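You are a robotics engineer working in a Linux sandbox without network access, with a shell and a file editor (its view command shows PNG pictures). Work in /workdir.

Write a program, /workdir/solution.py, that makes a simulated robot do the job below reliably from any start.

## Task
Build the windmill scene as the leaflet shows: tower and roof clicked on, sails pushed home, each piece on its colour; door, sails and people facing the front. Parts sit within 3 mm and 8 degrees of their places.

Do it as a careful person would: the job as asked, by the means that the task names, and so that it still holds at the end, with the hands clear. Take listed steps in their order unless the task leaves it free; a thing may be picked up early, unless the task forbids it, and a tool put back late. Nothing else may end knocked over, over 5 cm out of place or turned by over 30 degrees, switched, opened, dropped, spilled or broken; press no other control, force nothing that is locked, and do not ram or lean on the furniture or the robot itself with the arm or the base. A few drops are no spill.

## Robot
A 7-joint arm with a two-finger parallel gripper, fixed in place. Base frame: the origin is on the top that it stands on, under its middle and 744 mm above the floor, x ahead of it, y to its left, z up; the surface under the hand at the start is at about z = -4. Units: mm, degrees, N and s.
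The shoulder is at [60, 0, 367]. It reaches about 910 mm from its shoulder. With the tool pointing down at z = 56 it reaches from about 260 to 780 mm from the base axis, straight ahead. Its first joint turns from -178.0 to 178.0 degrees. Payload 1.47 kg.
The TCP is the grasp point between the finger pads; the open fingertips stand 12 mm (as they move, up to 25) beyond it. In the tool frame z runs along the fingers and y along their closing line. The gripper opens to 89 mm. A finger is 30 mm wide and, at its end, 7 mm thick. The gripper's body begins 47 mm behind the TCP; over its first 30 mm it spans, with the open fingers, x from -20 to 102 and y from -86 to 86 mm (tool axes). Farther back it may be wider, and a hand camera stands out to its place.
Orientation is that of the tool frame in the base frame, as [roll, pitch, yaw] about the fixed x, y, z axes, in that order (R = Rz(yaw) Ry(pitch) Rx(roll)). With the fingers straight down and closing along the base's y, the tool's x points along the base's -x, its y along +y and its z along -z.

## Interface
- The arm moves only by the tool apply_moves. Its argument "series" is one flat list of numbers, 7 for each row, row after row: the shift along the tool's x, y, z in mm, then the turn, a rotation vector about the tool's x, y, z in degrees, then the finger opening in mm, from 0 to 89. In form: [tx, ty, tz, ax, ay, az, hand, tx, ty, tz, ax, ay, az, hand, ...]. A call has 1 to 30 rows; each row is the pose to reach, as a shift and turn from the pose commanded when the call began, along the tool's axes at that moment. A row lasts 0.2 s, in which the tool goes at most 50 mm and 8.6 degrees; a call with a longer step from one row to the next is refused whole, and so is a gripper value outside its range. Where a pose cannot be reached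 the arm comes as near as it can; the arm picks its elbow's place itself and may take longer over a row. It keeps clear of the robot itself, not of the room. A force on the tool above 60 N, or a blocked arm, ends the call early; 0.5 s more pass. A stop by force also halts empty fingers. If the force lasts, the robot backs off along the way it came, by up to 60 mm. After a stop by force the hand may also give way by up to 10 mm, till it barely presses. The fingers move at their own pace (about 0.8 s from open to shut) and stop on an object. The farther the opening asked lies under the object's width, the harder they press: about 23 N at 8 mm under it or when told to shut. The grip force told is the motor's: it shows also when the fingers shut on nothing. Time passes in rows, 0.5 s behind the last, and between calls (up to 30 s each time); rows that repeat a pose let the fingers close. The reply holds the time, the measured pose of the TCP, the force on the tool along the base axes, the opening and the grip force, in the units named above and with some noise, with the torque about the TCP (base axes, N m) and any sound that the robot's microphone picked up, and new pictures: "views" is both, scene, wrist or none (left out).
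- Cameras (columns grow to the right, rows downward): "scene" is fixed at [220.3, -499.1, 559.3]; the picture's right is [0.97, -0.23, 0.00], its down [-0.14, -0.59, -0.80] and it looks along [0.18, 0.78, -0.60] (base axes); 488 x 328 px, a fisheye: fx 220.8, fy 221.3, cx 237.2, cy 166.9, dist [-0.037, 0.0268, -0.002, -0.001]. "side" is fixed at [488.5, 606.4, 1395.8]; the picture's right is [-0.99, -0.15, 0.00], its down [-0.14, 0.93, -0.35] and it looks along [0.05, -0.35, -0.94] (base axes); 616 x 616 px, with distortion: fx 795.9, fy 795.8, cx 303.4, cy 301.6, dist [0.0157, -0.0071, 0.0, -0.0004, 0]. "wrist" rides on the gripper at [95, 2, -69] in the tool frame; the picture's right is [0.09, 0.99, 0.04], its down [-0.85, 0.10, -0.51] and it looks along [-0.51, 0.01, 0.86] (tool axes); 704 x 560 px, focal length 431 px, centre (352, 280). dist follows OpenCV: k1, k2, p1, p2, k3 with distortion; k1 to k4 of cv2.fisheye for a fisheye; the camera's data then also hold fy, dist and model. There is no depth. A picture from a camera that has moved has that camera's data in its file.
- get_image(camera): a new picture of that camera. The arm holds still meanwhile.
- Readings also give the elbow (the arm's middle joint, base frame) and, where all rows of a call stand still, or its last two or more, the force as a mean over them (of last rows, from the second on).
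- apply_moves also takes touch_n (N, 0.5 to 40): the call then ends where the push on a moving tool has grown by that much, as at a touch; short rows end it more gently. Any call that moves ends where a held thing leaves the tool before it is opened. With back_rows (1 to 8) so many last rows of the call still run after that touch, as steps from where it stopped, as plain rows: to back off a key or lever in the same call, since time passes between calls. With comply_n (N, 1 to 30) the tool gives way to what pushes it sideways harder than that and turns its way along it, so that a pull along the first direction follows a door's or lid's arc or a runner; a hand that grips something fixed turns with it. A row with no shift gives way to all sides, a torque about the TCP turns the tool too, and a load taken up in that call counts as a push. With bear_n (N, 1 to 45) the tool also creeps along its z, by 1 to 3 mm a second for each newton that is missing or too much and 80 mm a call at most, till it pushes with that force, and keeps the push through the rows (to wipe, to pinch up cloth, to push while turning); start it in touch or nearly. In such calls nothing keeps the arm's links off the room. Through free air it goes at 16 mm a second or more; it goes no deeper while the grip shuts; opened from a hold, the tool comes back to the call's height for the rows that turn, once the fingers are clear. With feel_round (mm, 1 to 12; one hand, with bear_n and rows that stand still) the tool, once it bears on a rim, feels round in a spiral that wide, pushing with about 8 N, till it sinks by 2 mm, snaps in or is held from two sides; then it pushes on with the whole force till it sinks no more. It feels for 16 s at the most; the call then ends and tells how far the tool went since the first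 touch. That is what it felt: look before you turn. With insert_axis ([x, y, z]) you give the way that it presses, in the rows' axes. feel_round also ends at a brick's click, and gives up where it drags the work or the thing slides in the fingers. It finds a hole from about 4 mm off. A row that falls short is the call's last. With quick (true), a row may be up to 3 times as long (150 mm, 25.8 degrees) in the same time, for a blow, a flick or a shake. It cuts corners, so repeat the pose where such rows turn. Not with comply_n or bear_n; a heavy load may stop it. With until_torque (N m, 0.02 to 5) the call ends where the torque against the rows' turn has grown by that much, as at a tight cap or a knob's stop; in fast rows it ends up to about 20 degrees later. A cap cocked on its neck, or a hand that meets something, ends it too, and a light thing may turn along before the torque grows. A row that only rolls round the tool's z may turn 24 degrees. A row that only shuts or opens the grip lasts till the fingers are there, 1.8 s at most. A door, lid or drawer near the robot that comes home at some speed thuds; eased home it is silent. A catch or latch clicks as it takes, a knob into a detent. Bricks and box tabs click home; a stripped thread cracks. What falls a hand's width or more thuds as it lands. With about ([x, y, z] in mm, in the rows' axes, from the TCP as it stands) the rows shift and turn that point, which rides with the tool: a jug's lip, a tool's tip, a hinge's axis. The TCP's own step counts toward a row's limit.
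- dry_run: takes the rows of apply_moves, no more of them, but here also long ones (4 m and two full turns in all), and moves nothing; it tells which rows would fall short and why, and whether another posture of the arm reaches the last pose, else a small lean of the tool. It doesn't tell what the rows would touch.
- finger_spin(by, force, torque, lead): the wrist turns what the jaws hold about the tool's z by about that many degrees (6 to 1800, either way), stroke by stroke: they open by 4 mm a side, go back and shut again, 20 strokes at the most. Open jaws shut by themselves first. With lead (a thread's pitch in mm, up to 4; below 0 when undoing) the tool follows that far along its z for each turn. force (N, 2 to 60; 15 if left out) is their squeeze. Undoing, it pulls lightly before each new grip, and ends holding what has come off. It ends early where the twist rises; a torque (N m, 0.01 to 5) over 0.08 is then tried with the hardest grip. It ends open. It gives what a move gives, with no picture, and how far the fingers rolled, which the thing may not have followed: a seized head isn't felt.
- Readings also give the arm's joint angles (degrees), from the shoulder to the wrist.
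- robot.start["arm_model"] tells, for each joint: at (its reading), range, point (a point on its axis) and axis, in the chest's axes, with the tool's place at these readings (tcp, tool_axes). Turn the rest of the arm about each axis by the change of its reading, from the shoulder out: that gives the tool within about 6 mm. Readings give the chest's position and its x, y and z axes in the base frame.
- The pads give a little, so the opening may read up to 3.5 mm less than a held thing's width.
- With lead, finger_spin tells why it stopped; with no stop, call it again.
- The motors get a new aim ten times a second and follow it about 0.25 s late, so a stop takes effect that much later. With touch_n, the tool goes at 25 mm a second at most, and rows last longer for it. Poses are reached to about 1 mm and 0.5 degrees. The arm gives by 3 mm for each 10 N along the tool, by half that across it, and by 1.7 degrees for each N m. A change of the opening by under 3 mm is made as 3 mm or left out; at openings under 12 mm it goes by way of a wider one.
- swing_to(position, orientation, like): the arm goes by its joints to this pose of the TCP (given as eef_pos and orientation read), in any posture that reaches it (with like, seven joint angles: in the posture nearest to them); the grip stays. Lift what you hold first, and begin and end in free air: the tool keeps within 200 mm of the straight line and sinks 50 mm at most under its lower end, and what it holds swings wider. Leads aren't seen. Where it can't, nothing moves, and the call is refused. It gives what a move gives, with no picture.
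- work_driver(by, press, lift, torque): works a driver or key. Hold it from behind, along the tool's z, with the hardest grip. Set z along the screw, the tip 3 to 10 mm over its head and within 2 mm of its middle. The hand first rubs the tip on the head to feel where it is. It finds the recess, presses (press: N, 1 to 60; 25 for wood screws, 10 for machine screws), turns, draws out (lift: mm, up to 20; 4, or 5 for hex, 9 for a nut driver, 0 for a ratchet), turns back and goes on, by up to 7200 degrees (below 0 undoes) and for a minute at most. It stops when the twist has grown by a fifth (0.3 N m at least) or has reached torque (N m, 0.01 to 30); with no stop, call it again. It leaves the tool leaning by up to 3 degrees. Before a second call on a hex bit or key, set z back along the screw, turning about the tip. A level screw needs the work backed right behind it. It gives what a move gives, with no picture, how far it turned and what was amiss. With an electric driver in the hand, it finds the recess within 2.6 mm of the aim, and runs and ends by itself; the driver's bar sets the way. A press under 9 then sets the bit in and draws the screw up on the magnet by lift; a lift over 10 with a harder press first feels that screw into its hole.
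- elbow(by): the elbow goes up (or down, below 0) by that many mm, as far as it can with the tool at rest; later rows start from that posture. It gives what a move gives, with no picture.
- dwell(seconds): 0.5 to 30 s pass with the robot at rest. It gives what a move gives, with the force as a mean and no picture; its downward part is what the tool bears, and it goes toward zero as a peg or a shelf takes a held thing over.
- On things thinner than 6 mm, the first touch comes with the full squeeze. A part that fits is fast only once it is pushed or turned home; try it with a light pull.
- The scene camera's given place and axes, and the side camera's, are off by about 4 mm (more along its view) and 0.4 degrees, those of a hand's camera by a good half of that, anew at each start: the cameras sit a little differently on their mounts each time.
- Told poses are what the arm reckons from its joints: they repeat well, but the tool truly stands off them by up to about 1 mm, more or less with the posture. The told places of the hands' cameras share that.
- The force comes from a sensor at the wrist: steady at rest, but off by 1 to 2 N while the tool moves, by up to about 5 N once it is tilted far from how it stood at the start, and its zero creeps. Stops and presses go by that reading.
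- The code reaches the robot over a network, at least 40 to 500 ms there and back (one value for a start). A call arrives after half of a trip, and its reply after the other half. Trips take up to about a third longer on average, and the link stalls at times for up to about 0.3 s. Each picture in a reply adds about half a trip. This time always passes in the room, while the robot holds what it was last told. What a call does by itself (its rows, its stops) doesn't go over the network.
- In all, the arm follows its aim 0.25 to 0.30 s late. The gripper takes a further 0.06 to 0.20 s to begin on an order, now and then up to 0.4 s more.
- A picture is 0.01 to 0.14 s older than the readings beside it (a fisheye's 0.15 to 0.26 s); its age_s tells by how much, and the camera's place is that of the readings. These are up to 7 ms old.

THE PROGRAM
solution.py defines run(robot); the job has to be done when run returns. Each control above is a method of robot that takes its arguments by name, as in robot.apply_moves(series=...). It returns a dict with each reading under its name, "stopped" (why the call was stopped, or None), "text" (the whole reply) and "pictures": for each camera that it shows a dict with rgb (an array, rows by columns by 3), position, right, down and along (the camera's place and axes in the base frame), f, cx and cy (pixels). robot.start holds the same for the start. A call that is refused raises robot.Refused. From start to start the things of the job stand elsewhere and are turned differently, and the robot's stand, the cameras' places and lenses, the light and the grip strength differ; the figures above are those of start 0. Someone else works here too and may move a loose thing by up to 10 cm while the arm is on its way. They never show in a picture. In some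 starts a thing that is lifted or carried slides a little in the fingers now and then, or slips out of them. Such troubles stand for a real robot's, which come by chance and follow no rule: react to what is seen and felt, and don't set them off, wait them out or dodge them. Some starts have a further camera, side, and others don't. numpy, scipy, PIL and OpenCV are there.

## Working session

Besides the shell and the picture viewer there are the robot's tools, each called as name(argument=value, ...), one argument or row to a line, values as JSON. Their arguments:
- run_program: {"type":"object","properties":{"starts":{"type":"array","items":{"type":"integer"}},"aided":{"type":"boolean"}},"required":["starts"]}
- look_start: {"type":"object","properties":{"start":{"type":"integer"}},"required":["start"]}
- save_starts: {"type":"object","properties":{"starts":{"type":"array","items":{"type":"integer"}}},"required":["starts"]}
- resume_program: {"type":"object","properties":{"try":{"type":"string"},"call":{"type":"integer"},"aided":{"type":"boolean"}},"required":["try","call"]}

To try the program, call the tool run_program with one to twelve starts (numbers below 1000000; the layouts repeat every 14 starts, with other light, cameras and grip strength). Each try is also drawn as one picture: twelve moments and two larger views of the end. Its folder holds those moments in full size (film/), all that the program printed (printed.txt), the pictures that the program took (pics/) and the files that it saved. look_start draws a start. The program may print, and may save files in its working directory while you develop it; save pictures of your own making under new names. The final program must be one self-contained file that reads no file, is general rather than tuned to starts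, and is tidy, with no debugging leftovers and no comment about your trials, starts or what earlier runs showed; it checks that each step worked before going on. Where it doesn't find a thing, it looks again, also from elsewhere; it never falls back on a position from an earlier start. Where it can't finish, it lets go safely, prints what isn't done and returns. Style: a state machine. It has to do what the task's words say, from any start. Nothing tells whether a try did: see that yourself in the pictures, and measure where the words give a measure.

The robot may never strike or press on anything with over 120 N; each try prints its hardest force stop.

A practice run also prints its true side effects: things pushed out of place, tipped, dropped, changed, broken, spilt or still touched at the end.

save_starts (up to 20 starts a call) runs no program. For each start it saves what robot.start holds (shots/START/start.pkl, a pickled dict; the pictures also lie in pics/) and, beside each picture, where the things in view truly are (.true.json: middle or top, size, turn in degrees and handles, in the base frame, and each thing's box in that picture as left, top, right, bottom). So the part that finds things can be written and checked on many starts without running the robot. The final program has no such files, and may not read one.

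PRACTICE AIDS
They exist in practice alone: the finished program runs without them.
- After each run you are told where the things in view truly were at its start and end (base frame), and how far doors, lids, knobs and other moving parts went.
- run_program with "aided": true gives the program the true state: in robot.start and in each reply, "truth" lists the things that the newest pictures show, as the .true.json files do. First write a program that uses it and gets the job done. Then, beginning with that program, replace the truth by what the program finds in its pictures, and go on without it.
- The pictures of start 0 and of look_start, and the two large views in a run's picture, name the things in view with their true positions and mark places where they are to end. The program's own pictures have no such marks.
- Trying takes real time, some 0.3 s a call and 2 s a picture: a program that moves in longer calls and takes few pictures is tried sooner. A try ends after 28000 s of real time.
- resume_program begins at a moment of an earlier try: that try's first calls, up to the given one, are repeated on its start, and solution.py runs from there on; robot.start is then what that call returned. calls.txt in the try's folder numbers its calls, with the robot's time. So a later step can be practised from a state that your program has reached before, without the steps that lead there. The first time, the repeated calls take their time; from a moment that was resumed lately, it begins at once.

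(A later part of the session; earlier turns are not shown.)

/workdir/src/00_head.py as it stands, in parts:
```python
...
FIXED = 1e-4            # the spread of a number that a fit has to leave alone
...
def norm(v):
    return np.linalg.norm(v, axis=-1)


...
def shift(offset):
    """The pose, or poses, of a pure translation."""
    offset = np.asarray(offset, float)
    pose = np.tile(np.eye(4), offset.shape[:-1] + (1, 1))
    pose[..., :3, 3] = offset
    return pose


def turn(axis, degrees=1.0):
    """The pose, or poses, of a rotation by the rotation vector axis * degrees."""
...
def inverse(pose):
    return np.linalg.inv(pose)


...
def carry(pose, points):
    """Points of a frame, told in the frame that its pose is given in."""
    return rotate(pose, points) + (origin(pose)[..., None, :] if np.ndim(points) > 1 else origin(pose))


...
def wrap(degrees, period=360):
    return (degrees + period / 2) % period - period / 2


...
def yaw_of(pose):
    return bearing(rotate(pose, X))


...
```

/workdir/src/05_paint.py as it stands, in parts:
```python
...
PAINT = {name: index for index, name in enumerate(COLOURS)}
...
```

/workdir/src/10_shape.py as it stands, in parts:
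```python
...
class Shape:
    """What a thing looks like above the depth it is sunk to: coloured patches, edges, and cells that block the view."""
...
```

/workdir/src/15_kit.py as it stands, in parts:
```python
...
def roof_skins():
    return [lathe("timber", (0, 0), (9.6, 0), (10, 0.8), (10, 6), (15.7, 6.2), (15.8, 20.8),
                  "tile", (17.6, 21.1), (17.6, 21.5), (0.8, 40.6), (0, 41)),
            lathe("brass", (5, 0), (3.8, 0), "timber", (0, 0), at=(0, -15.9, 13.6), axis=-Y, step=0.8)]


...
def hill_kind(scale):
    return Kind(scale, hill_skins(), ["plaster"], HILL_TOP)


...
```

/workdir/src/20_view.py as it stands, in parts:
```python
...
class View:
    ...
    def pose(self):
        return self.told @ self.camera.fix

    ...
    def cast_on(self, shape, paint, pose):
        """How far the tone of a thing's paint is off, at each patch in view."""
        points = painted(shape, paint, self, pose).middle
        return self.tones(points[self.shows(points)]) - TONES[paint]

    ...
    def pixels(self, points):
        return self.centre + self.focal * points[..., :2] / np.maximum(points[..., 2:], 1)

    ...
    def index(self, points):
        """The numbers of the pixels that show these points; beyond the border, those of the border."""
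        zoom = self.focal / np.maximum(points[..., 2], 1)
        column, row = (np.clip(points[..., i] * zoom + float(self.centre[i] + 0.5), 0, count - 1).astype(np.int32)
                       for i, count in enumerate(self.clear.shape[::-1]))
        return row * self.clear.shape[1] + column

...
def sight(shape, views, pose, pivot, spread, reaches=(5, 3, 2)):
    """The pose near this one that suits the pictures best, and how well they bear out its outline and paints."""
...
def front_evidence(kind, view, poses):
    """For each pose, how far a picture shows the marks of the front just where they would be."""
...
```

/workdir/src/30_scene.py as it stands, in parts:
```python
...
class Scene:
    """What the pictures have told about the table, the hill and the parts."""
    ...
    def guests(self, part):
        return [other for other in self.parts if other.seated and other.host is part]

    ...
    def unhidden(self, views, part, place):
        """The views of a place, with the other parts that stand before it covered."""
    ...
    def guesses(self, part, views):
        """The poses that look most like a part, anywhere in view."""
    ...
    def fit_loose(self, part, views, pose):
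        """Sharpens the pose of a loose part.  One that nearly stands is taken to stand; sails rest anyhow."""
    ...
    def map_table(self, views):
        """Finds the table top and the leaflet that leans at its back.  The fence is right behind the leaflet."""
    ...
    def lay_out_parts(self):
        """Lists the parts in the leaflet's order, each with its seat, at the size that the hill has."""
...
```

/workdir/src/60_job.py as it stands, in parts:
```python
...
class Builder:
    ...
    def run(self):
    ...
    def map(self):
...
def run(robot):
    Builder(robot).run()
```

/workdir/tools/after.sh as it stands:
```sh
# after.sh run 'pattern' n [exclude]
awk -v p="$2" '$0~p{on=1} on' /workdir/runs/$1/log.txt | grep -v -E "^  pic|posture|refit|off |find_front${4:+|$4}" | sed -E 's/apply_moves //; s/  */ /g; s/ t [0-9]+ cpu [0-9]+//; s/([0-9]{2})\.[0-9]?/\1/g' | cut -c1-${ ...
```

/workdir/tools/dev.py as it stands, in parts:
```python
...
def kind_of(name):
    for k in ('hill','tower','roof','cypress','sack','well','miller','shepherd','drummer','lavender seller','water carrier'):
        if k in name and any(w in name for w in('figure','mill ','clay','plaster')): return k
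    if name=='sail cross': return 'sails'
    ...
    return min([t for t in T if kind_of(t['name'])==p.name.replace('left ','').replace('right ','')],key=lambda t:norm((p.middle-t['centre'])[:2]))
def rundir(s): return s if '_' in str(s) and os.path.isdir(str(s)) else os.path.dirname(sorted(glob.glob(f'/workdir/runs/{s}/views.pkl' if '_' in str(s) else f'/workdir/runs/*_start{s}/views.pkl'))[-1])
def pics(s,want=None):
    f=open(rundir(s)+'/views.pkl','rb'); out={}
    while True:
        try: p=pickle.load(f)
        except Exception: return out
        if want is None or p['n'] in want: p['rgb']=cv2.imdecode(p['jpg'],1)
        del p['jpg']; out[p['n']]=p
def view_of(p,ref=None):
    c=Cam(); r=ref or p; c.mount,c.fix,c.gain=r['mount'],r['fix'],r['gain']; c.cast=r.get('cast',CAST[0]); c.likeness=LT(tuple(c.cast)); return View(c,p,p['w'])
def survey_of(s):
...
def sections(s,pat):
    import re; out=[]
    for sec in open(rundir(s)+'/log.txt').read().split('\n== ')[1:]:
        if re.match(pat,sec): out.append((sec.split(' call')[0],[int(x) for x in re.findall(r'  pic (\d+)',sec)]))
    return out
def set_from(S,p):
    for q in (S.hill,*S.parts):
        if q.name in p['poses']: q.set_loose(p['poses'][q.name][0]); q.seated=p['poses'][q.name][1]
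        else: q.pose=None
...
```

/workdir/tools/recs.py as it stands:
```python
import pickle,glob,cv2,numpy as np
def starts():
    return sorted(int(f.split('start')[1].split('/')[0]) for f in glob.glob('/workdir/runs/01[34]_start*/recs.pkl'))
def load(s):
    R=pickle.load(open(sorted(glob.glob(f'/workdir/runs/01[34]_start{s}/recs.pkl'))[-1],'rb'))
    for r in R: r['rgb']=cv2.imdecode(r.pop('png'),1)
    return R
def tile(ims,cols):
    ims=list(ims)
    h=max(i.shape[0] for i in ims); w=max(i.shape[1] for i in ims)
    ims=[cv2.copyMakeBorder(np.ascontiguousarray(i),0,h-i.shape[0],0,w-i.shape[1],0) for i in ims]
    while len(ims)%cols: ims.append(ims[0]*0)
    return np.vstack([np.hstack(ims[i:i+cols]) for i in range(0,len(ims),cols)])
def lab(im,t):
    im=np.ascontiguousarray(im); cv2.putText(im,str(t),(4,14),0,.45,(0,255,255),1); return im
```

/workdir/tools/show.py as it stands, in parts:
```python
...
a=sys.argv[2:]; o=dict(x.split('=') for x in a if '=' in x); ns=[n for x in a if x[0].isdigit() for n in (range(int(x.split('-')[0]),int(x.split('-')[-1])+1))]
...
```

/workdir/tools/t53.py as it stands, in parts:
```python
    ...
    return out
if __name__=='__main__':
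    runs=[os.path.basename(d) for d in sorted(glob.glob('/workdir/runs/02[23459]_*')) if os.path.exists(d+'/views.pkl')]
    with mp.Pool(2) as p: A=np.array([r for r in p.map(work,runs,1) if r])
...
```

```bash
cd /workdir/tools; cat > t54.py <<'E'
# first search of the sack in the survey
from dev import *
import multiprocessing as mp
cv2.setNumThreads(1)
def work(run):
    P,V,S=survey_of(run); S.map_table(V); i=[p.name for p in S.parts].index('sack'); p=S.parts[i]; was=p.middle
    for q in S.parts[i:]: q.pose=None; q.lost=True
    G=S.guesses(p,V); F=sorted([(S.fit_loose(p,V,g)) for g in G],key=quality_of)[::-1]
    good=[f.quality for f in F if norm(carry(f.pose,p.kind.middle)-was)<15]; bad=[f.quality for f in F if norm(carry(f.pose,p.kind.middle)-was)>25]
    return '%s %.2f/%.2f'%(run[1:].replace('_start','/'),max(good+[0]),max(bad+[0]))
if __name__=='__main__':
    runs=[os.path.basename(d) for d in sorted(glob.glob('/workdir/runs/02[23459]_*')) if os.path.exists(d+'/views.pkl')]
    with mp.Pool(2) as p: print(*p.map(work,runs,1),sep=' | ')
E
time python t54.py; cd ..; bash tools/after.sh 029_start45 'DROP sails' 75 | cut -c1-170
```

```text
22/80 0.61/0.20 | 22/81 0.67/0.28 | 22/82 0.65/0.32 | 22/85 0.70/0.23 | 22/86 0.70/0.27 | 22/87 0.64/0.30 | 22/88 0.67/0.29 | 22/98 0.60/0.24 | 23/66 0.58/0.25 | 23/89 0.70/0.28 | 23/90 0.58/0.29 | 23/91 0.62/0.21 | 23/92 0.65/0.26 | 23/93 0.60/0.21 | 23/96 0.65/0.35 | 23/97 0.65/0.30 | 25/102 0.68/0.28 | 25/103 0.70/0.31 | 25/107 0.62/0.23 | 25/108 0.65/0.26 | 25/109 0.64/0.24 | 25/110 0.73/0.25 | 29/45 0.69/0.30 | 29/46 0.68/0.27 | 29/48 0.61/0.26 | 29/49 0.63/0.22 | 29/50 0.69/0.28 | 29/51 0.68/0.26
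 DROP sails [529 200 164]
SETBACK seat: the part slipped from the fingers
== RECOVER sails call 201
 LOST sails recover
== SEARCH sails call 204
 search sails 12 True [0.53, 0.53, 0.48, 0.48] [506 122 61] ERR [ 0.3 0.3 -0.7] yaw 4.7 tilt 47/48
== INSPECT sails call 233
 search sails 2 True [0.49, 0.49, 0.49, 0.38] [506 121 61] ERR [ 0.6 -0.4 -0.3] yaw 5.2 tilt 47/48
== PICK sails call 241
 grip cost 4.3 pitch -45 aside -11 h 32 spin 0 [ 20 11 -3.4 130 -7.2 37 -142]
 confirm_place sails 1 q 0.49 [ 0.1 0. -0. ] [ 0. -0. -0.] ERR [ 0.7 -0.3 -0.3] yaw 5.2 tilt 47/48
 246 [ 3.4 5.9 76 0. -0. -0. 32] at [500, 125, 82] F [-0.01, -0.17, 0.17] w 32 
 gripped 20 of 20
== SEAT sails call 249
 measure_load sails 1 q 0.38 [-0.2 -0.1 -0. ] [-0. 0. -0.1] ERR [ 0.5 -0.2 0.4] yaw -7.2 tilt 89/90
 measure_load sails 1 q 0.45 [-1.2 -0.1 1.5] [-0.2 -3. 0. ] ERR [ 0.8 -0.2 1.2] yaw -1.9 tilt 93/90
 253 [-25 -0.1 25 -0.1 0. -0.2 0. ] at [556, 177, 160] F [-0.3, 0.14, 0.1] w 20 
 measure_load sails 1 q 0.41 [-0.1 -0. -1.5] [-0. 0. 0.1] ERR [ 0.6 -0.9 -0.2] yaw -10 tilt 89/90
 measure_load sails 1 q 0.31 [-2.7 -1.9 -2.7] [ 1.1 -1.2 0.8] ERR [ 3.6 -2.2 -7.4] yaw 2.6 tilt 70/90
 255 [-6.4 -0.1 8.1 -0.1 -0.3 0. 0. ] at [562, 169, 159] F [-0.33, -0.03, 0.18] w 20 
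 256 [-11 0. 11 0. -0. 0. 0. ] at [568, 165, 159] F [0.0, 1.1, -0.1] w 20 stopped in row 13: tou 
 257 [ 0. 0. 0. 0. -0. 0. 0.] at [567, 165, 159] F [0.43, 1.26, 0.18] w 20 
 258 [ 1.1 0.7 -1.1 0. -0. 0. 0. ] at [566, 166, 158] F [-0.2, 0.0, 0.2] w 20 
 259 [-11 0. 11 0. -0. 0. 0. ] at [568, 164, 159] F [1.0, 0.9, 0.2] w 20 stopped in row 8: touc 
 260 [ 0. 0. -0. 0. -0. 0. 0.] at [568, 165, 159] F [0.09, 0.78, 0.24] w 20 
 261 [ 1. 0.7 -1.1 0. -0. 0. 0. ] at [567, 165, 159] F [-0.2, 0.2, 0.3] w 20 
 262 [-11 0. 11 0. -0. 0. 0. ] at [577, 155, 159] F [-0.4, 1.0, 0.3] w 20 stopped in row 27: tou 
 263 [ 0. 0. 0. 0. -0. -0. 0.] at [577, 155, 159] F [-0.33, 0.79, 0.36] w 20 
 264 [ 0.9 0.7 -1.2 0. -0. -0. 0. ] at [577, 156, 159] F [-0.7, -0.7, 0.6] w 20 
 265 [-11 0. 11 0. -0. -0. 0. ] at [577, 156, 159] F [-0.8, -0.4, 0.6] w 20 stopped in row 4: touc 
 266 [ 0. 0. -0. 0. -0. -0. 0.] at [577, 156, 159] F [-0.72, -0.44, 0.58] w 20 
 267 [ 0.8 -0.6 -1.3 0. -0. -0. 0. ] at [575, 157, 159] F [-0.4, 0.4, 0.7] w 20 
 268 [-11 0. 11 0. -0. -0. 0. ] at [577, 155, 159] F [0.1, 0.8, -0.1] w 20 stopped in row 8: touc 
 269 [0. 0. 0. 0. 0. 0. 0.] at [577, 155, 159] F [0.33, 0.41, 0.11] w 20 
 270 [ 1.1 0.7 -1. 0. 0. 0. 0. ] at [577, 156, 159] F [-1.4, -0.8, 0.0] w 20 
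 271 [-11 0. 11 0. 0. 0. 0. ] at [577, 156, 159] F [-1.0, -1.0, 0.0] w 20 stopped in row 4: touc 
 272 [ 15 -0. -15 0. 0. 0. 0. ] at [563, 173, 159] F [-0.4, -0.2, 0.1] w 20 
 273 [ 6.1 -2.2 -5.2 0. 0. 0. 0. ] at [555, 177, 158] F [-0.45, -0.07, -0.01] w 20 
 measure_load sails 1 q 0.27 [-0. -0.2 -0. ] [-0. 0. 0.2] ERR [ 1.2 -1.1 -0.2] yaw 14 tilt 90/90
 measure_load sails 1 q 0.17 [-0.2 -0.7 0. ] [-0.3 1. 0.4] ERR [ -3.4 5.1 -28] yaw 1.4 tilt 37/90
 275 [-7.2 0.1 7.3 0. -0. 0. 0. ] at [563, 169, 158] F [-0.33, -0.02, 0.02] w 20 
 276 [-11 0. 11 0. -0. 0. 0. ] at [567, 165, 158] F [0.1, 0.8, 0.0] w 20 stopped in row 14: tou 
 277 [-0. 0. 0. 0. -0. 0. 0.] at [566, 165, 158] F [-0.11, 0.76, 0.19] w 20 
 278 [ 0.9 0.7 -1.2 0. -0. 0. 0. ] at [566, 167, 159] F [-0.3, 0.1, 0.0] w 20 
 279 [-11 0. 11 0. -0. 0. 0. ] at [568, 165, 159] F [0.4, 0.9, 0.1] w 20 stopped in row 9: touc 
 280 [-0. 0. -0. 0. -0. 0. 0.] at [568, 165, 159] F [0.04, 0.74, 0.03] w 20 
 281 [ 1.1 0.7 -1.1 0. -0. 0. 0. ] at [567, 166, 158] F [-0.1, 0.0, 0.2] w 20 
 282 [-11 0. 11 0. -0. 0. 0. ] at [577, 155, 159] F [-0.2, 0.6, 0.6] w 20 stopped in row 27: tou 
 283 [ 0. 0. -0. 0. -0. -0. 0.] at [577, 155, 159] F [-0.24, 0.38, 0.53] w 20 
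 284 [ 0.7 0.4 -1.5 0. -0. -0. 0. ] at [576, 157, 159] F [-0.3, 0.0, 0.1] w 20 
 285 [-11 0. 11 0. -0. -0. 0. ] at [577, 155, 159] F [-0.7, -0.3, 0.2] w 20 stopped in row 5: touc 
 286 [ 0. 0. 0. 0. -0. -0. 0.] at [577, 155, 159] F [-0.86, -0.34, 0.3] w 20 
 287 [ 0.9 -0.6 -1.3 0. -0. -0. 0. ] at [576, 156, 160] F [0.0, 0.1, -0.1] w 20 
 288 [-11 0. 11 0. -0. -0. 0. ] at [577, 155, 160] F [0.0, 0.3, 0.3] w 20 stopped in row 6: touc 
 289 [-0. 0. 0. 0. -0. -0. 0.] at [577, 155, 160] F [0.19, 0.14, 0.37] w 20 
 290 [ 0.8 0.6 -1.3 0. -0. -0. 0. ] at [576, 156, 160] F [-0.6, -0.1, -0.4] w 20 
 291 [-11 0. 11 0. -0. -0. 0. ] at [577, 156, 160] F [-1.0, -1.1, 0.3] w 20 stopped in row 3: touc 
 292 [ 14 -0. -14 0. -0. -0. 0. ] at [563, 172, 160] F [-0.1, 0.1, 0.2] w 20 
 293 [ 6.7 -1.7 -4.6 -0. 0. -0. 0. ] at [556, 177, 158] F [-0.2, 0.02, 0.11] w 20 
 measure_load sails 1 q 0.29 [ 0. -0.1 -0. ] [-0. 0. 0.] ERR [ 1.6 -1.5 0. ] yaw 20 tilt 90/90
 measure_load sails 1 q 0.19 [-1.1 -0.7 -1. ] [-0.4 -3.3 -0.1] ERR [ -6.8 9.4 -27] yaw 0.7 tilt 38/90
 295 [-8.4 -0.3 5.8 -0.1 0. -0.1 0. ] at [563, 170, 160] F [-0.52, 0.1, 0.03] w 20 
 296 [-11 0. 11 0. 0. -0. 0. ] at [567, 165, 161] F [0.5, 1.0, 0.0] w 20 stopped in row 13: tou 
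 297 [-0. -0. -0. 0. -0. -0. 0.] at [567, 165, 160] F [0.37, 0.71, 0.21] w 20 
 298 [ 1. 0.7 -1.1 0. -0. -0. 0. ] at [565, 166, 160] F [0.1, 0.0, -0.1] w 20 
 299 [-11 0. 11 0. -0. -0. 0. ] at [567, 165, 160] F [0.4, 0.9, 0.0] w 20 stopped in row 7: touc 
 300 [ 0. 0. 0. 0. -0. -0. 0.] at [567, 165, 160] F [0.29, 0.74, 0.21] w 20 
 301 [ 1. 0.7 -1.1 0. -0. -0. 0. ] at [567, 166, 160] F [0.0, 0.0, 0.1] w 20 
 302 [-11 0. 11 0. -0. -0. 0. ] at [571, 161, 160] F [0.7, 0.3, 0.0] w 20 stopped in row 14: tou 
 303 [ 0. 0. 0. 0. -0. -0. 0.] at [571, 162, 160] F [0.51, 0.35, 0.01] w 20 
 304 [ 1.1 0.7 -1. 0. -0. -0. 0. ] at [570, 164, 160] F [-0.5, -0.3, 0.0] w 20 
 305 [-11 0. 11 0. -0. -0. 0. ] at [576, 156, 160] F [-1.0, -1.1, -0.2] w 20 stopped in row 18: tou 
 306 [ 0. -0. 0. 0. -0. -0. 0.] at [576, 156, 160] F [-1.17, -0.52, 0.2] w 20 
 307 [ 1. -0.7 -1.1 0. -0. -0. 0. ] at [575, 157, 160] F [-0.3, 0.2, 0.1] w 20 
 308 [-11 0. 11 0. -0. -0. 0. ] at [577, 155, 160] F [0.4, 0.8, -0.5] w 20 stopped in row 9: touc 
real	0m29.015s
user	0m56.423s
sys	0m0.926s
```

```bash
cd /workdir; grep -n -E "roof|^== " runs/029_start45/log.txt | cut -c1-150 | sed -n 12,62p; grep -n -E "  pic" runs/029_start45/log.txt | awk '$5>240 && $5<300' | cut -c1-80
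```

```text
107:== INSPECT roof call 119 t 160 cpu 22
110:   search roof 2 True [0.65, 0.65, 0.6, 0.59] [676.7 380.3  37. ]  ERR [-0.3  0.3  0.7] yaw 64.4 tilt 0.0/0
111:   find_front roof 2 q 0.64 [0. 0. 0.] [-0.  0.  1.]  ERR [-0.3  0.3  0.7] yaw 1.5 tilt 0.0/0
112:== PICK roof call 129 t 169 cpu 22
115:   confirm_place roof 1 q 0.75 [-0.1 -0.  -0. ] [-0. -0.  0.]  ERR [-0.4  0.3  0.7] yaw 1.5 tilt 0.0/0
118:== SEAT roof call 137 t 180 cpu 23
120:   measure_load roof 1 q 0.49 [-0.   0.2  0.1] [-0.  -1.1  0.1]  ERR [-0.1 -0.1  1.6] yaw 1.5 tilt 0.9/0
126:   measure_load roof 1 q 0.39 [-0.   0.2  0.1] [-0.  -0.4  0. ]  ERR [0.3 0.8 1.2] yaw 1.1 tilt 0.2/1
127:   measure_load roof 1 q 0.27 [-0.4 -0.2 -0.8] [-0.1  0.3  0.3]  ERR [-1.8 -0.5 -8.5] yaw 1.4 tilt 3.2/1
140:== CHECK roof call 151 t 198 cpu 23
145:   measure_seated roof 2 True 0.57  ERR [ 0.1 -0.6  0.4] yaw 0.2 tilt 0.2/0
146:   SITS roof True [-0.5 -0.1  1.9] [-0.1 -0.1 -0.6]
147:== PRESS roof call 156 t 203 cpu 24
154:   refit roof 1 q 0.60 [ 0.4  0.4 -0.2] [0.  0.  0.1]  ERR [ 0.  -0.6  1.2] yaw 0.7 tilt 0.0/0
169:== CHECK roof call 174 t 223 cpu 24
174:   measure_seated roof 2 True 0.55  ERR [-0.3 -0.7  0.9] yaw 4.9 tilt 0.3/0
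175:   SITS roof True [-0.2  0.   0.6] [-0.3 -0.   4. ]
176:== INSPECT sails call 179 t 228 cpu 24
180:== PICK sails call 185 t 236 cpu 25
186:== SEAT sails call 193 t 247 cpu 27
192:   refit roof 0 q 0.00 [0. 0. 0.] [0. 0. 0.]  ERR [-0.4 -0.6  1.6] yaw 4.3 tilt 0.0/0
195:== RECOVER sails call 201 t 254 cpu 27
197:== SEARCH sails call 204 t 256 cpu 27
214:== INSPECT sails call 233 t 284 cpu 31
219:== PICK sails call 241 t 294 cpu 32
225:== SEAT sails call 249 t 304 cpu 33
231:   refit roof 0 q 0.00 [-0. -0.  0.] [0. 0. 0.]  ERR [-0.2 -0.4  1.4] yaw 4.5 tilt 0.0/0
239:   refit roof 1 q 0.54 [-0.2  1.5 -0.4] [-0. -0.  0.]  ERR [ 1.1 -1.8  0.9] yaw 4.6 tilt 0.0/0
266:   refit roof 1 q 0.54 [-0.1  0.3 -0.1] [-0. -0.  0.]  ERR [ 1.3 -2.   0.8] yaw 4.5 tilt 0.0/0
293:   refit roof 1 q 0.59 [ 0.1  0.2 -0.1] [-0. -0.  0.]  ERR [ 1.2 -2.1  0.8] yaw 4.6 tilt 0.0/0
335:   refit roof 1 q 0.56 [-0.  0. -0.] [-0. -0.  0.]  ERR [ 1.3 -2.3  0.7] yaw 4.6 tilt 0.0/0
356:   refit roof 1 q 0.63 [ 0.1 -0.  -0. ] [-0. -0.  0.]  ERR [ 1.5 -2.2  0.6] yaw 4.6 tilt 0.0/0
374:   refit roof 1 q 0.60 [-0.  -0.2  0.1] [-0. -0.  0.]  ERR [ 1.5 -2.1  0.7] yaw 4.6 tilt 0.0/0
392:   refit roof 1 q 0.58 [-0.  0. -0.] [-0. -0.  0.]  ERR [ 1.2 -1.1  0.6] yaw 4.5 tilt 0.0/0
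410:   refit roof 1 q 0.61 [ 0.   0.1 -0. ] [-0. -0.  0.]  ERR [ 1.6 -1.3  0.8] yaw 4.6 tilt 0.0/0
423:== RECOVER sails call 385 t 472 cpu 35
424:== PARK sails call 387 t 474 cpu 35
431:== SEARCH sails call 394 t 487 cpu 35
448:== INSPECT sails call 424 t 514 cpu 38
453:== RECOVER sails call 429 t 519 cpu 38
454:== SEARCH sails call 429 t 519 cpu 38
471:== INSPECT sails call 455 t 545 cpu 41
475:== PICK sails call 464 t 554 cpu 42
483:== RECOVER sails call 472 t 564 cpu 43
485:== SEARCH sails call 474 t 565 cpu 43
503:== INSPECT sails call 502 t 594 cpu 47
509:== PICK sails call 512 t 604 cpu 48
515:== SEAT sails call 520 t 613 cpu 48
521:   refit roof 0 q 0.00 [-0. -0.  0.] [0. 0. 0.]  ERR [ 1.1 -0.8  0.5] yaw 4.3 tilt 0.0/0
529:   refit roof 0 q 0.00 [0. 0. 0.] [0. 0. 0.]  ERR [ 1.2 -0.7  0.4] yaw 4.5 tilt 0.0/0
553:   refit roof 0 q 0.00 [-0.  0. -0.] [0. 0. 0.]  ERR [ 0.7 -1.3  0.5] yaw 4.7 tilt 0.0/0
217:  pic 59 call 241 [583.4 254.3 156.5] az 60 el 32
221:  pic 60 call 244 [408.4 152.9 233. ] az 156 el 53
226:  pic 61 call 252 [461.  289.3 142. ] az 128 el 11
234:  pic 62 call 254 [483.3 261.  142.1] az 129 el 11
261:  pic 63 call 274 [482.8 261.6 138.9] az 129 el 11
288:  pic 64 call 294 [483.3 261.4 139.2] az 129 el 11
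```

```bash
cd /workdir; sed -n '140,146p;169,175p' runs/029_start45/log.txt | cut -c1-150; cd tools; N=$(sed -n '140,146p;169,175p' ../runs/029_start45/log.txt | awk '/ pic /{print $2}' | xargs); python show.py 029_start45 $N 62 63 part=roof size=250 next;  cp ../tmp/a.png ../tmp/b.png; python show.py 029_start45 $N 62 63 part=roof size=250 next plain; python - <<'E'
import cv2,numpy as np
cv2.imwrite('/workdir/tmp/a.png',np.vstack([cv2.imread('/workdir/tmp/b.png'),cv2.imread('/workdir/tmp/a.png')]))
E
cd ..; for p in roof tower; do grep -h "measure_seated $p 2" runs/02[2-9]*/log.txt | grep ERR | sed 's/.*yaw \([-0-9.]*\) .*/\1/' | sort -g | xargs | awk '{print NF, $1,$2,$3,$4,$5,"...",$(NF-4),$(NF-3),$(NF-2),$(NF-1),$NF}'; done
```

```text
== CHECK roof call 151 t 198 cpu 23
  pic 37 call 154 [562.5 215.1 268.1] az 120 el 32
  pic 38 call 156 [496.   30.6 267.7] az -160 el 32
   refit hill 2 q 0.56 [ 0.5  0.  -1.3] [-0.  -0.  -0.1]  ERR [-0.1 -0.6  0.4] yaw -0.2 tilt 0.0/0
   refit tower 2 q 0.54 [-0.4  0.4 -1.2] [-0.   0.   0.1]  ERR [-0.2 -0.9 -1.2] yaw -0.1 tilt 0.0/0
   measure_seated roof 2 True 0.57  ERR [ 0.1 -0.6  0.4] yaw 0.2 tilt 0.2/0
   SITS roof True [-0.5 -0.1  1.9] [-0.1 -0.1 -0.6]
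== CHECK roof call 174 t 223 cpu 24
  pic 40 call 177 [562.9 214.7 266.9] az 120 el 32
  pic 41 call 179 [496.1  30.2 266.8] az -160 el 32
   refit hill 2 q 0.57 [ 1.9 -0.5 -0.5] [-0. -0. -0.]  ERR [-0.3 -0.6  0.8] yaw -0.1 tilt 0.0/0
   refit tower 2 q 0.54 [-0.5 -0.   0.3] [-0.   0.  -0.2]  ERR [-0.5 -0.9 -0.5] yaw 0.1 tilt 0.0/0
   measure_seated roof 2 True 0.55  ERR [-0.3 -0.7  0.9] yaw 4.9 tilt 0.3/0
   SITS roof True [-0.2  0.   0.6] [-0.3 -0.   4. ]
75 -1.4 -1.1 -0.9 -0.7 -0.5 ... 0.8 0.9 1.3 2.4 4.9
86 -1.0 -0.9 -0.9 -0.9 -0.8 ... 1.0 1.1 13.5 13.7 16.4
```

View /workdir/tmp/a.png

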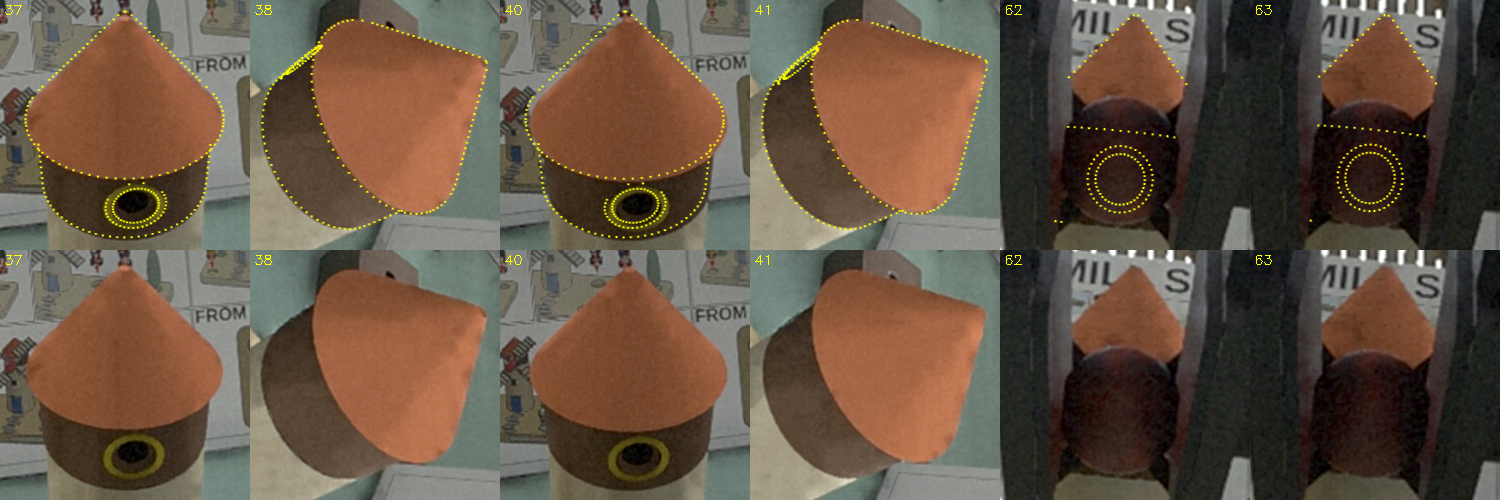

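```bash
cd /workdir/tools; cat > t55.py <<'E'
# turn of the seated tower and roof
from dev import *
import multiprocessing as mp
cv2.setNumThreads(1)
def work(run):
    secs=[(n,p) for n,p in sections(run,'CHECK') if len(p)>=2 and n[6:] in('tower','roof')][:5]
    P=pics(run,[i for _,p in secs for i in p]); out=[]; last=P[max(P)]; S=None; rng=np.random.default_rng(0)
    for n,ps in secs:
        if ps[-1]+1 not in P: continue
        V=[view_of(P[i],last) for i in ps]
        if S is None:
            S=Scene(V[0].camera); S.scale,S.table=last['scale'],last['table']; S.hill.kind=hill_kind(S.scale); S.lay_out_parts()
        set_from(S,P[ps[-1]+1]); part=[q for q in S.parts if q.name==n[6:]][0]
        t=[t for i in ps for t in P[i]['truth'] or [] if kind_of(t['name'])==part.name]
        if not t or not part.seated or S.guests(part): continue
        true=part.pose@turn(Z,t[0]['yaw']-yaw_of(part.pose)); views=S.unhidden(V,part,part.middle)
        for k in range(5):
            st=shift(rng.normal(0,0.8,3))@true@turn(Z,rng.normal(0,2)); mouth=st@shift(part.kind.sunk*Z)
            A=sight(part.shape,views,st,mouth,[1,1,1,1,1,4],(8,5,3,2)).pose
            tt=A@turn(Z,np.arange(-12,13,1)); B=tt[sum(front_evidence(part.kind,v,tt) for v in views).argmax()]
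            C=sight(part.shape,views,B,B,[1,1,FIXED,FIXED,FIXED,5],(2,)).pose
            tt=A@turn(Z,np.arange(-12,13,2)); B2=tt[sum(front_evidence(part.kind,v,tt) for v in views).argmax()]
            D=sight(part.shape,views,B2,B2,[1,1,FIXED,FIXED,FIXED,5],(2,)).pose
            tt=A@turn(Z,np.arange(-12,13,4)); B4=tt[sum(front_evidence(part.kind,v,tt) for v in views).argmax()]
            E=sight(part.shape,views,B4,B4,[1,1,FIXED,FIXED,FIXED,5]).pose
            out.append((part.name,[wrap(yaw_of(x)-t[0]['yaw']) for x in (A,B,C,D,E)]))
    return out
if __name__=='__main__':
    runs=[os.path.basename(d) for d in sorted(glob.glob('/workdir/runs/02[0-9]_*')) if os.path.exists(d+'/views.pkl')]
    with mp.Pool(2) as p: R=sum(p.map(work,runs,1),[])
    for name in('tower','roof'):
        A=np.array([r[1] for r in R if r[0]==name]); print(name,len(A))
        for i,n in enumerate('ABCDE'): print(' ',n,'mean %.2f sd %.2f'%(A[:,i].mean(),A[:,i].std()),np.sort(abs(A[:,i]))[::-1][[0,1,2,4,8,16]].round(1))
E
time python t55.py
```

```text
tower 585
  A mean 0.03 sd 0.44 [1.1 1.1 1.1 1.1 1.  1. ]
  B mean 0.18 sd 0.71 [2.9 2.8 2.1 2.1 2.  1.7]
  C mean 0.03 sd 0.44 [1.1 1.1 1.1 1.1 1.  1. ]
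  D mean 0.03 sd 0.45 [1.1 1.1 1.1 1.1 1.  0.9]
  E mean 0.03 sd 0.44 [1.1 1.1 1.1 1.1 1.  0.9]
roof 530
  A mean 0.00 sd 0.97 [5.6 5.3 5.3 5.  4.7 3.7]
  B mean 0.15 sd 1.78 [6.4 6.3 6.  5.4 4.8 4.3]
  C mean 0.25 sd 1.45 [6.  5.5 5.4 5.1 5.1 4.7]
  D mean 0.25 sd 1.44 [6.  5.3 5.3 5.1 5.  4.7]
  E mean 0.22 sd 1.49 [5.8 5.8 5.8 5.4 5.2 4.9]
real	2m13.048s
user	4m18.270s
sys	0m3.346s
```

```bash
cd /workdir/tools; cat > t56.py <<'E'
# cache of roof checks
from dev import *
import multiprocessing as mp
cv2.setNumThreads(1)
def work(run):
    secs=[(n,p) for n,p in sections(run,'CHECK roof') if len(p)>=2][:2]
    P=pics(run,[i for _,p in secs for i in p]); out=[]; last=P[max(P)]
    for n,ps in secs:
        if ps[-1]+1 not in P: continue
        poses=P[ps[-1]+1]['poses']; t=[t for i in ps for t in P[i]['truth'] or [] if kind_of(t['name'])=='roof']
        if not t or 'roof' not in poses or not poses['roof'][1]: continue
        out.append((run,[P[i] for i in ps],last,poses['roof'][0]@turn(Z,t[0]['yaw']-yaw_of(poses['roof'][0]))))
    return out
if __name__=='__main__':
    runs=[os.path.basename(d) for d in sorted(glob.glob('/workdir/runs/02[0-9]_*')) if os.path.exists(d+'/views.pkl')]
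    with mp.Pool(2) as p: R=sum(p.map(work,runs,1),[])
    pickle.dump(R,open('/workdir/tmp/roofs.pkl','wb'))
E
python t56.py; cat > t57.py <<'E'
from dev import *
import multiprocessing as mp
cv2.setNumThreads(1)
R=pickle.load(open('/workdir/tmp/roofs.pkl','rb'))
def work(i):
    run,ps,last,true=R[i]; views=[view_of(p,last) for p in ps]; sc=last['scale']; shape=Shape(roof_skins(),sc,6); rng=np.random.default_rng(i); out=[]
    for k in range(4):
        st=shift(rng.normal(0,0.8,3))@true@turn(Z,rng.normal(0,2.5)); mouth=st@shift(6*sc*Z)
        A=sight(shape,views,st,mouth,[1,1,1,1,1,4],(8,5,3,2))
        B=max((sight(shape,views,p,mouth,[1,1,1,1,1,4],(8,5,3,2)) for p in st@turn(Z,np.arange(-6,7,3))),key=quality_of)
        C=max((sight(shape,views,p,p,[FIXED]*5+[4],(3,2)) for p in A.pose@turn(Z,np.arange(-9,10,3))),key=quality_of)
        D=max((sight(shape,views,p,p,[1,1,FIXED,FIXED,FIXED,5]) for p in A.pose@turn(Z,np.arange(-8,9,4))),key=quality_of)
        out.append([wrap(yaw_of(x.pose)-yaw_of(true)) for x in (A,B,C,D)])
    c=np.vstack([v.cast_on(shape,PAINT['brass'],true) for v in views])-views[0].camera.cast
    return np.array(out),np.median(c,0)
if __name__=='__main__':
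    with mp.Pool(2) as p: O=p.map(work,range(len(R)),4)
    A=np.vstack([o[0] for o in O]); print(len(A))
    for i,n in enumerate('ABCD'): print(' ',n,'mean %.2f sd %.2f'%(A[:,i].mean(),A[:,i].std()),np.sort(abs(A[:,i]))[::-1][[0,1,2,4,8,16]].round(1),[(j,R[j][0][4:]) for j,o in enumerate(O) if abs(o[0][:,i]).max()>2.5][:8])
    c=np.array([o[1] for o in O]); print('brass off',np.percentile(c,[5,25,50,75,95],axis=0))
E
time python t57.py
```

```text
428
  A mean -0.03 sd 0.76 [5.2 4.8 4.7 4.2 2.4 1.3] [(50, 'start89'), (86, 'start45'), (87, 'start45'), (89, 'start46'), (96, 'start45'), (97, 'start45')]
  B mean 0.05 sd 1.34 [5.6 5.5 5.5 5.2 5.1 4.7] [(2, 'start67'), (12, 'start72'), (50, 'start89'), (80, 'start46'), (86, 'start45'), (88, 'start46'), (89, 'start46'), (92, 'start48')]
  C mean 0.05 sd 3.04 [9.8 9.7 9.6 9.4 8.8 7.6] [(2, 'start67'), (12, 'start72'), (13, 'start72'), (14, 'start79'), (15, 'start79'), (19, 'start74'), (20, 'start75'), (26, 'start78')]
  D mean 0.05 sd 2.27 [5.8 5.8 5.8 5.6 5.3 5.2] [(2, 'start67'), (12, 'start72'), (13, 'start72'), (14, 'start79'), (15, 'start79'), (19, 'start74'), (20, 'start75'), (36, 'start82')]
brass off [[-0.28 -0.01 -0.43]
 [-0.14  0.02 -0.25]
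 [-0.07  0.04 -0.17]
 [-0.02  0.05 -0.08]
 [ 0.05  0.09  0.07]]
real	0m57.825s
user	1m51.983s
sys	0m0.213s
```

```bash
cd /workdir/tools; sed -n 1,168p ../src/10_shape.py; cat > t58.py <<'E'
from dev import *
R=pickle.load(open('/workdir/tmp/roofs.pkl','rb')); rows=[[],[],[]]
for i in (2,12,50,86,89,30):
    run,ps,last,true=R[i]; v=view_of(ps[0],last); sc=last['scale']; u=np.linspace(-8,8,240)
    g=np.stack([*np.broadcast_arrays(u[None,:],-15.9,13.6-u[:,None])],-1)*sc
    px=np.float32(v.pixels(carry(inverse(v.pose)@true,g)))
    im=cv2.remap((255*np.clip((v.rgb*v.camera.gain)[:,:,::-1]/110,0,1)**.7).astype(np.uint8),px,None,cv2.INTER_CUBIC); rows[0].append(im.copy())
    for r in (5,3.8): cv2.circle(im,(120,120),int(r*15),(0,0,255),1)
    rows[1].append(im)
    rows[2].append(cv2.remap(np.uint8(255*np.stack([v.camera.likeness[PAINT[n]][v.codes] for n in ('black','brass','timber')],-1)),px,None,cv2.INTER_NEAREST))
cv2.imwrite('/workdir/tmp/a.png',np.vstack([np.hstack(r) for r in rows]))
E
python t58.py
```

```text
# ---------------------------------------------------------------- shapes

Faces = namedtuple("Faces", "middle normal area paint across along")
Edges = namedtuple("Edges", "middle tangent left_normal right_normal left_paint right_paint convex")


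def pick(rows, chosen):
    return type(rows)(*(column[chosen] for column in rows))


def joined(tables):
    return type(tables[0])(*map(np.concatenate, zip(*tables)))


def skin(grid, paints, closed):
    """Faces and edges of a grid of corner points; a closed grid wraps round."""
    across = (grid[1:, 1:] + grid[1:, :-1] - grid[:-1, 1:] - grid[:-1, :-1]) / 2
    along = (grid[1:, 1:] - grid[1:, :-1] + grid[:-1, 1:] - grid[:-1, :-1]) / 2
    middle = (grid[1:, 1:] + grid[1:, :-1] + grid[:-1, 1:] + grid[:-1, :-1]) / 4
    normal = np.cross(across, along)
    area, normal = norm(normal), unit(normal)
    paint = np.broadcast_to([PAINT[name] for name in paints], area.shape)
    faces = Faces(*(a.reshape(area.size, *a.shape[2:]) for a in (middle, normal, area, paint, across, along)))
    edges = []
    for axis, sense in ((0, 1), (1, -1)):
        corner, n, p = (np.moveaxis(a, axis, 0) for a in (grid, normal, paint))
        if closed and axis == 0:
            corner, n, p = corner[:-1], np.concatenate([n[-1:], n]), np.concatenate([p[-1:], p])
        else:
            bare = np.full_like(p[:1], -1)
            n, p = np.concatenate([-n[:1], n, -n[-1:]]), np.concatenate([bare, p, bare])
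        tangent = sense * (corner[:, 1:] - corner[:, :-1])
        convex = dot(np.cross(n[:-1], n[1:]), tangent) > -1e-9
        table = Edges((corner[:, 1:] + corner[:, :-1]) / 2, tangent, n[:-1], n[1:], p[:-1], p[1:], convex)
        edges.append(pick(table, norm(tangent) > 0.2))
    return faces, joined(edges)


def resampled(corners, step):
    """A polyline cut into short pieces: their ends, and the side that each lies on."""
    corners = np.asarray(corners, float)
    counts = np.maximum(1, np.round(norm(np.diff(corners, axis=0)) / step + 0.01)).astype(int)
    ends = [np.linspace(a, b, n, endpoint=False) for a, b, n in zip(corners, corners[1:], counts)]
    return np.vstack(ends + [corners[-1:]]), np.repeat(np.arange(len(counts)), counts)


def lathe(*profile, at=(0, 0, 0), axis=Z, arc=180, step=1.3):
    """A turned surface: (radius, height) corners from below, with paints named between them."""
    corners, paints = [], []
    for item in profile:
        if isinstance(item, str):
            paint = item
        else:
            corners.append(item)
            paints.append(paint)
    line, side = resampled(corners, step)
    count = max(2, round(arc / 180 * max(12, 8 * round(line[:, 0].max() * 0.77 / step))))
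    spokes = heading(np.linspace(-90 - arc, -90 + arc, count + 1))
    grid = spokes[:, None] * line[:, :1] + Z * line[:, 1:]
    return skin(carry(shift(at) @ swivel(Z, axis), grid), np.array(paints[1:])[side], arc == 180)


def rod(paint, a, b, radius):
    length = norm(np.subtract(b, a))
    return lathe(paint, (0, 0), (radius, 0), (radius, length), (0, length), at=a, axis=np.subtract(b, a))


def sheet(paint, corner, across, along, step=1.5):
    """A flat rectangle that faces along across x along."""
    u, v = (np.linspace(0, 1, 1 + max(1, round(norm(side) / step + 0.01))) for side in (across, along))
    return skin(np.add(corner, u[:, None, None] * across + v[:, None] * np.asarray(along)), [paint], False)


def plank(paint, corner, wide, thick, long):
    """A box whose three sides, in this order, are right-handed."""
    rim = resampled(np.array([(-1, -1), (1, -1), (1, 1), (-1, 1), (-1, -1)]) @ [wide, thick] / 2, 1.5)[0]
    size, run = np.array([(0, 0), *((1, share) for share in np.linspace(0, 1, 24)), (0, 1)]).T[..., None]
    return skin(corner + (wide + thick) / 2 + size * rim[:, None] + run * long, [paint], True)


def globe(count):
    """Directions spread evenly all round."""
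    z = (1 - (2 * np.arange(count) + 1) / count)[:, None]
    return heading(137.508 * np.arange(count)) * np.sqrt(1 - z * z) + z * Z


SIGHTS = globe(150)


class Shape:
    """What a thing looks like above the depth it is sunk to: coloured patches, edges, and cells that block the view."""

    def __init__(self, skins, scale, sunk=-1):
        faces, edges = (joined(tables) for tables in zip(*skins))
        faces = faces._replace(middle=scale * faces.middle, across=scale * faces.across, along=scale * faces.along)
        edges = edges._replace(middle=scale * edges.middle, tangent=scale * edges.tangent)
        self.edges = pick(edges, edges.middle[:, 2] > scale * sunk)
        self.patches = self.thinned(pick(faces, faces.middle[:, 2] > scale * sunk))
        self.pieces = [scale * piece.middle[(piece.middle @ SIGHTS.T).argmax(0)] for piece, _ in skins]
        self.hull = faces.middle[np.unique(np.round(faces.middle / 3), axis=0, return_index=True)[1]]
        self.cell = cell = scale / 2
        self.low = faces.middle.min(0) - 8 * cell
        self.cells = np.full(((faces.middle.max(0) - self.low) / cell + 9).astype(int), -1, np.int8)
        grid = np.linspace(-0.5, 0.5, 2 + int(1.3 * max(norm(faces.across).max(), norm(faces.along).max()) / cell))
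        for u, v, depth in product(grid, grid, (2.2, 1.1)):
            inside = faces.middle + u * faces.across + v * faces.along - depth * cell * faces.normal
            self.cells.flat[self.cell_of(inside.T)] = faces.paint
        self.march = cell * np.arange(1, min(max(self.cells.shape), 110), 1.2)

    @staticmethod
    def thinned(faces):
        """A sample of the faces in which small coloured areas weigh more than their share."""
        random, sample = np.random.default_rng(0), []
        for paint in np.unique(faces.paint):
            own = pick(faces, faces.paint == paint)
            weight = (own.area.sum() / faces.area.sum()) ** 0.6
            count = int(40 + 300 * weight)
            chosen = random.choice(len(own.area), count, p=own.area / own.area.sum())
            sample.append(pick(own, chosen)._replace(area=np.full(count, weight / count)))
        return joined(sample)

    def cell_of(self, coordinates):
        index = [((values - low) / self.cell).astype(int) for values, low in zip(coordinates, self.low)]
        return np.ravel_multi_index(index, self.cells.shape, mode="clip")

    def paint_met(self, starts, directions):
        """The first paint that each ray meets, or -1."""
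        rays = [start[:, None] + np.outer(way, self.march) for start, way in zip(starts.T, directions.T)]
        met = self.cells.take(self.cell_of(rays))
        return met[np.arange(len(met)), (met >= 0).argmax(1)]

    def patches_seen(self, eye, patches):
        """Those of the patches that an eye sees, with their areas foreshortened."""
        to_eye = unit(eye - patches.middle)
        facing = dot(to_eye, patches.normal)
        seen = pick(patches._replace(area=patches.area * facing), facing > 0.2)
        return pick(seen, self.paint_met(seen.middle + self.cell * seen.normal, to_eye[facing > 0.2]) < 0)

    @cached_property
    def samples(self):
        """For each of the sights, the places and paints of some patches that are in view from there."""
        random, places, paints = np.random.default_rng(0), [], []
        for sight in SIGHTS:
            seen = self.patches_seen(1e4 * sight, self.patches)
            seen = seen if len(seen.area) else self.patches
            share = np.cumsum(seen.area) / seen.area.sum()
            chosen = np.searchsorted(share, (random.permutation(90) + 0.5) / 90)
            places.append(seen.middle[chosen])
            paints.append(seen.paint[chosen])
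        return np.float32(places), np.array(paints)

    def outline_seen(self, eye):
        """The edges at which an eye sees the colour change, and the paints to their left and right."""
        e = self.edges
        to_eye = unit(eye - e.middle)
        left = np.where(dot(e.left_normal, to_eye) > 0, e.left_paint, -1)
        right = np.where(dot(e.right_normal, to_eye) > 0, e.right_paint, -1)
        index = np.flatnonzero((left != right) & (e.convex | (np.minimum(left, right) >= 0)))
        e, to_eye, left, right = pick(e, index), to_eye[index], left[index], right[index]
        side = (left < 0).astype(float) - (right < 0)
        outward = unit(unit(np.cross(to_eye, e.tangent)) * side[:, None] + (e.left_normal + e.right_normal) / 4)
        probe = e.middle + 1.3 * self.cell * outward
        behind = self.paint_met(probe, -to_eye)
        left, right = np.where(left < 0, behind, left), np.where(right < 0, behind, right)
        seen = (self.paint_met(probe + self.cell * to_eye, to_eye) < 0) & (left != right)
        return index[seen], left[seen], right[seen]
```

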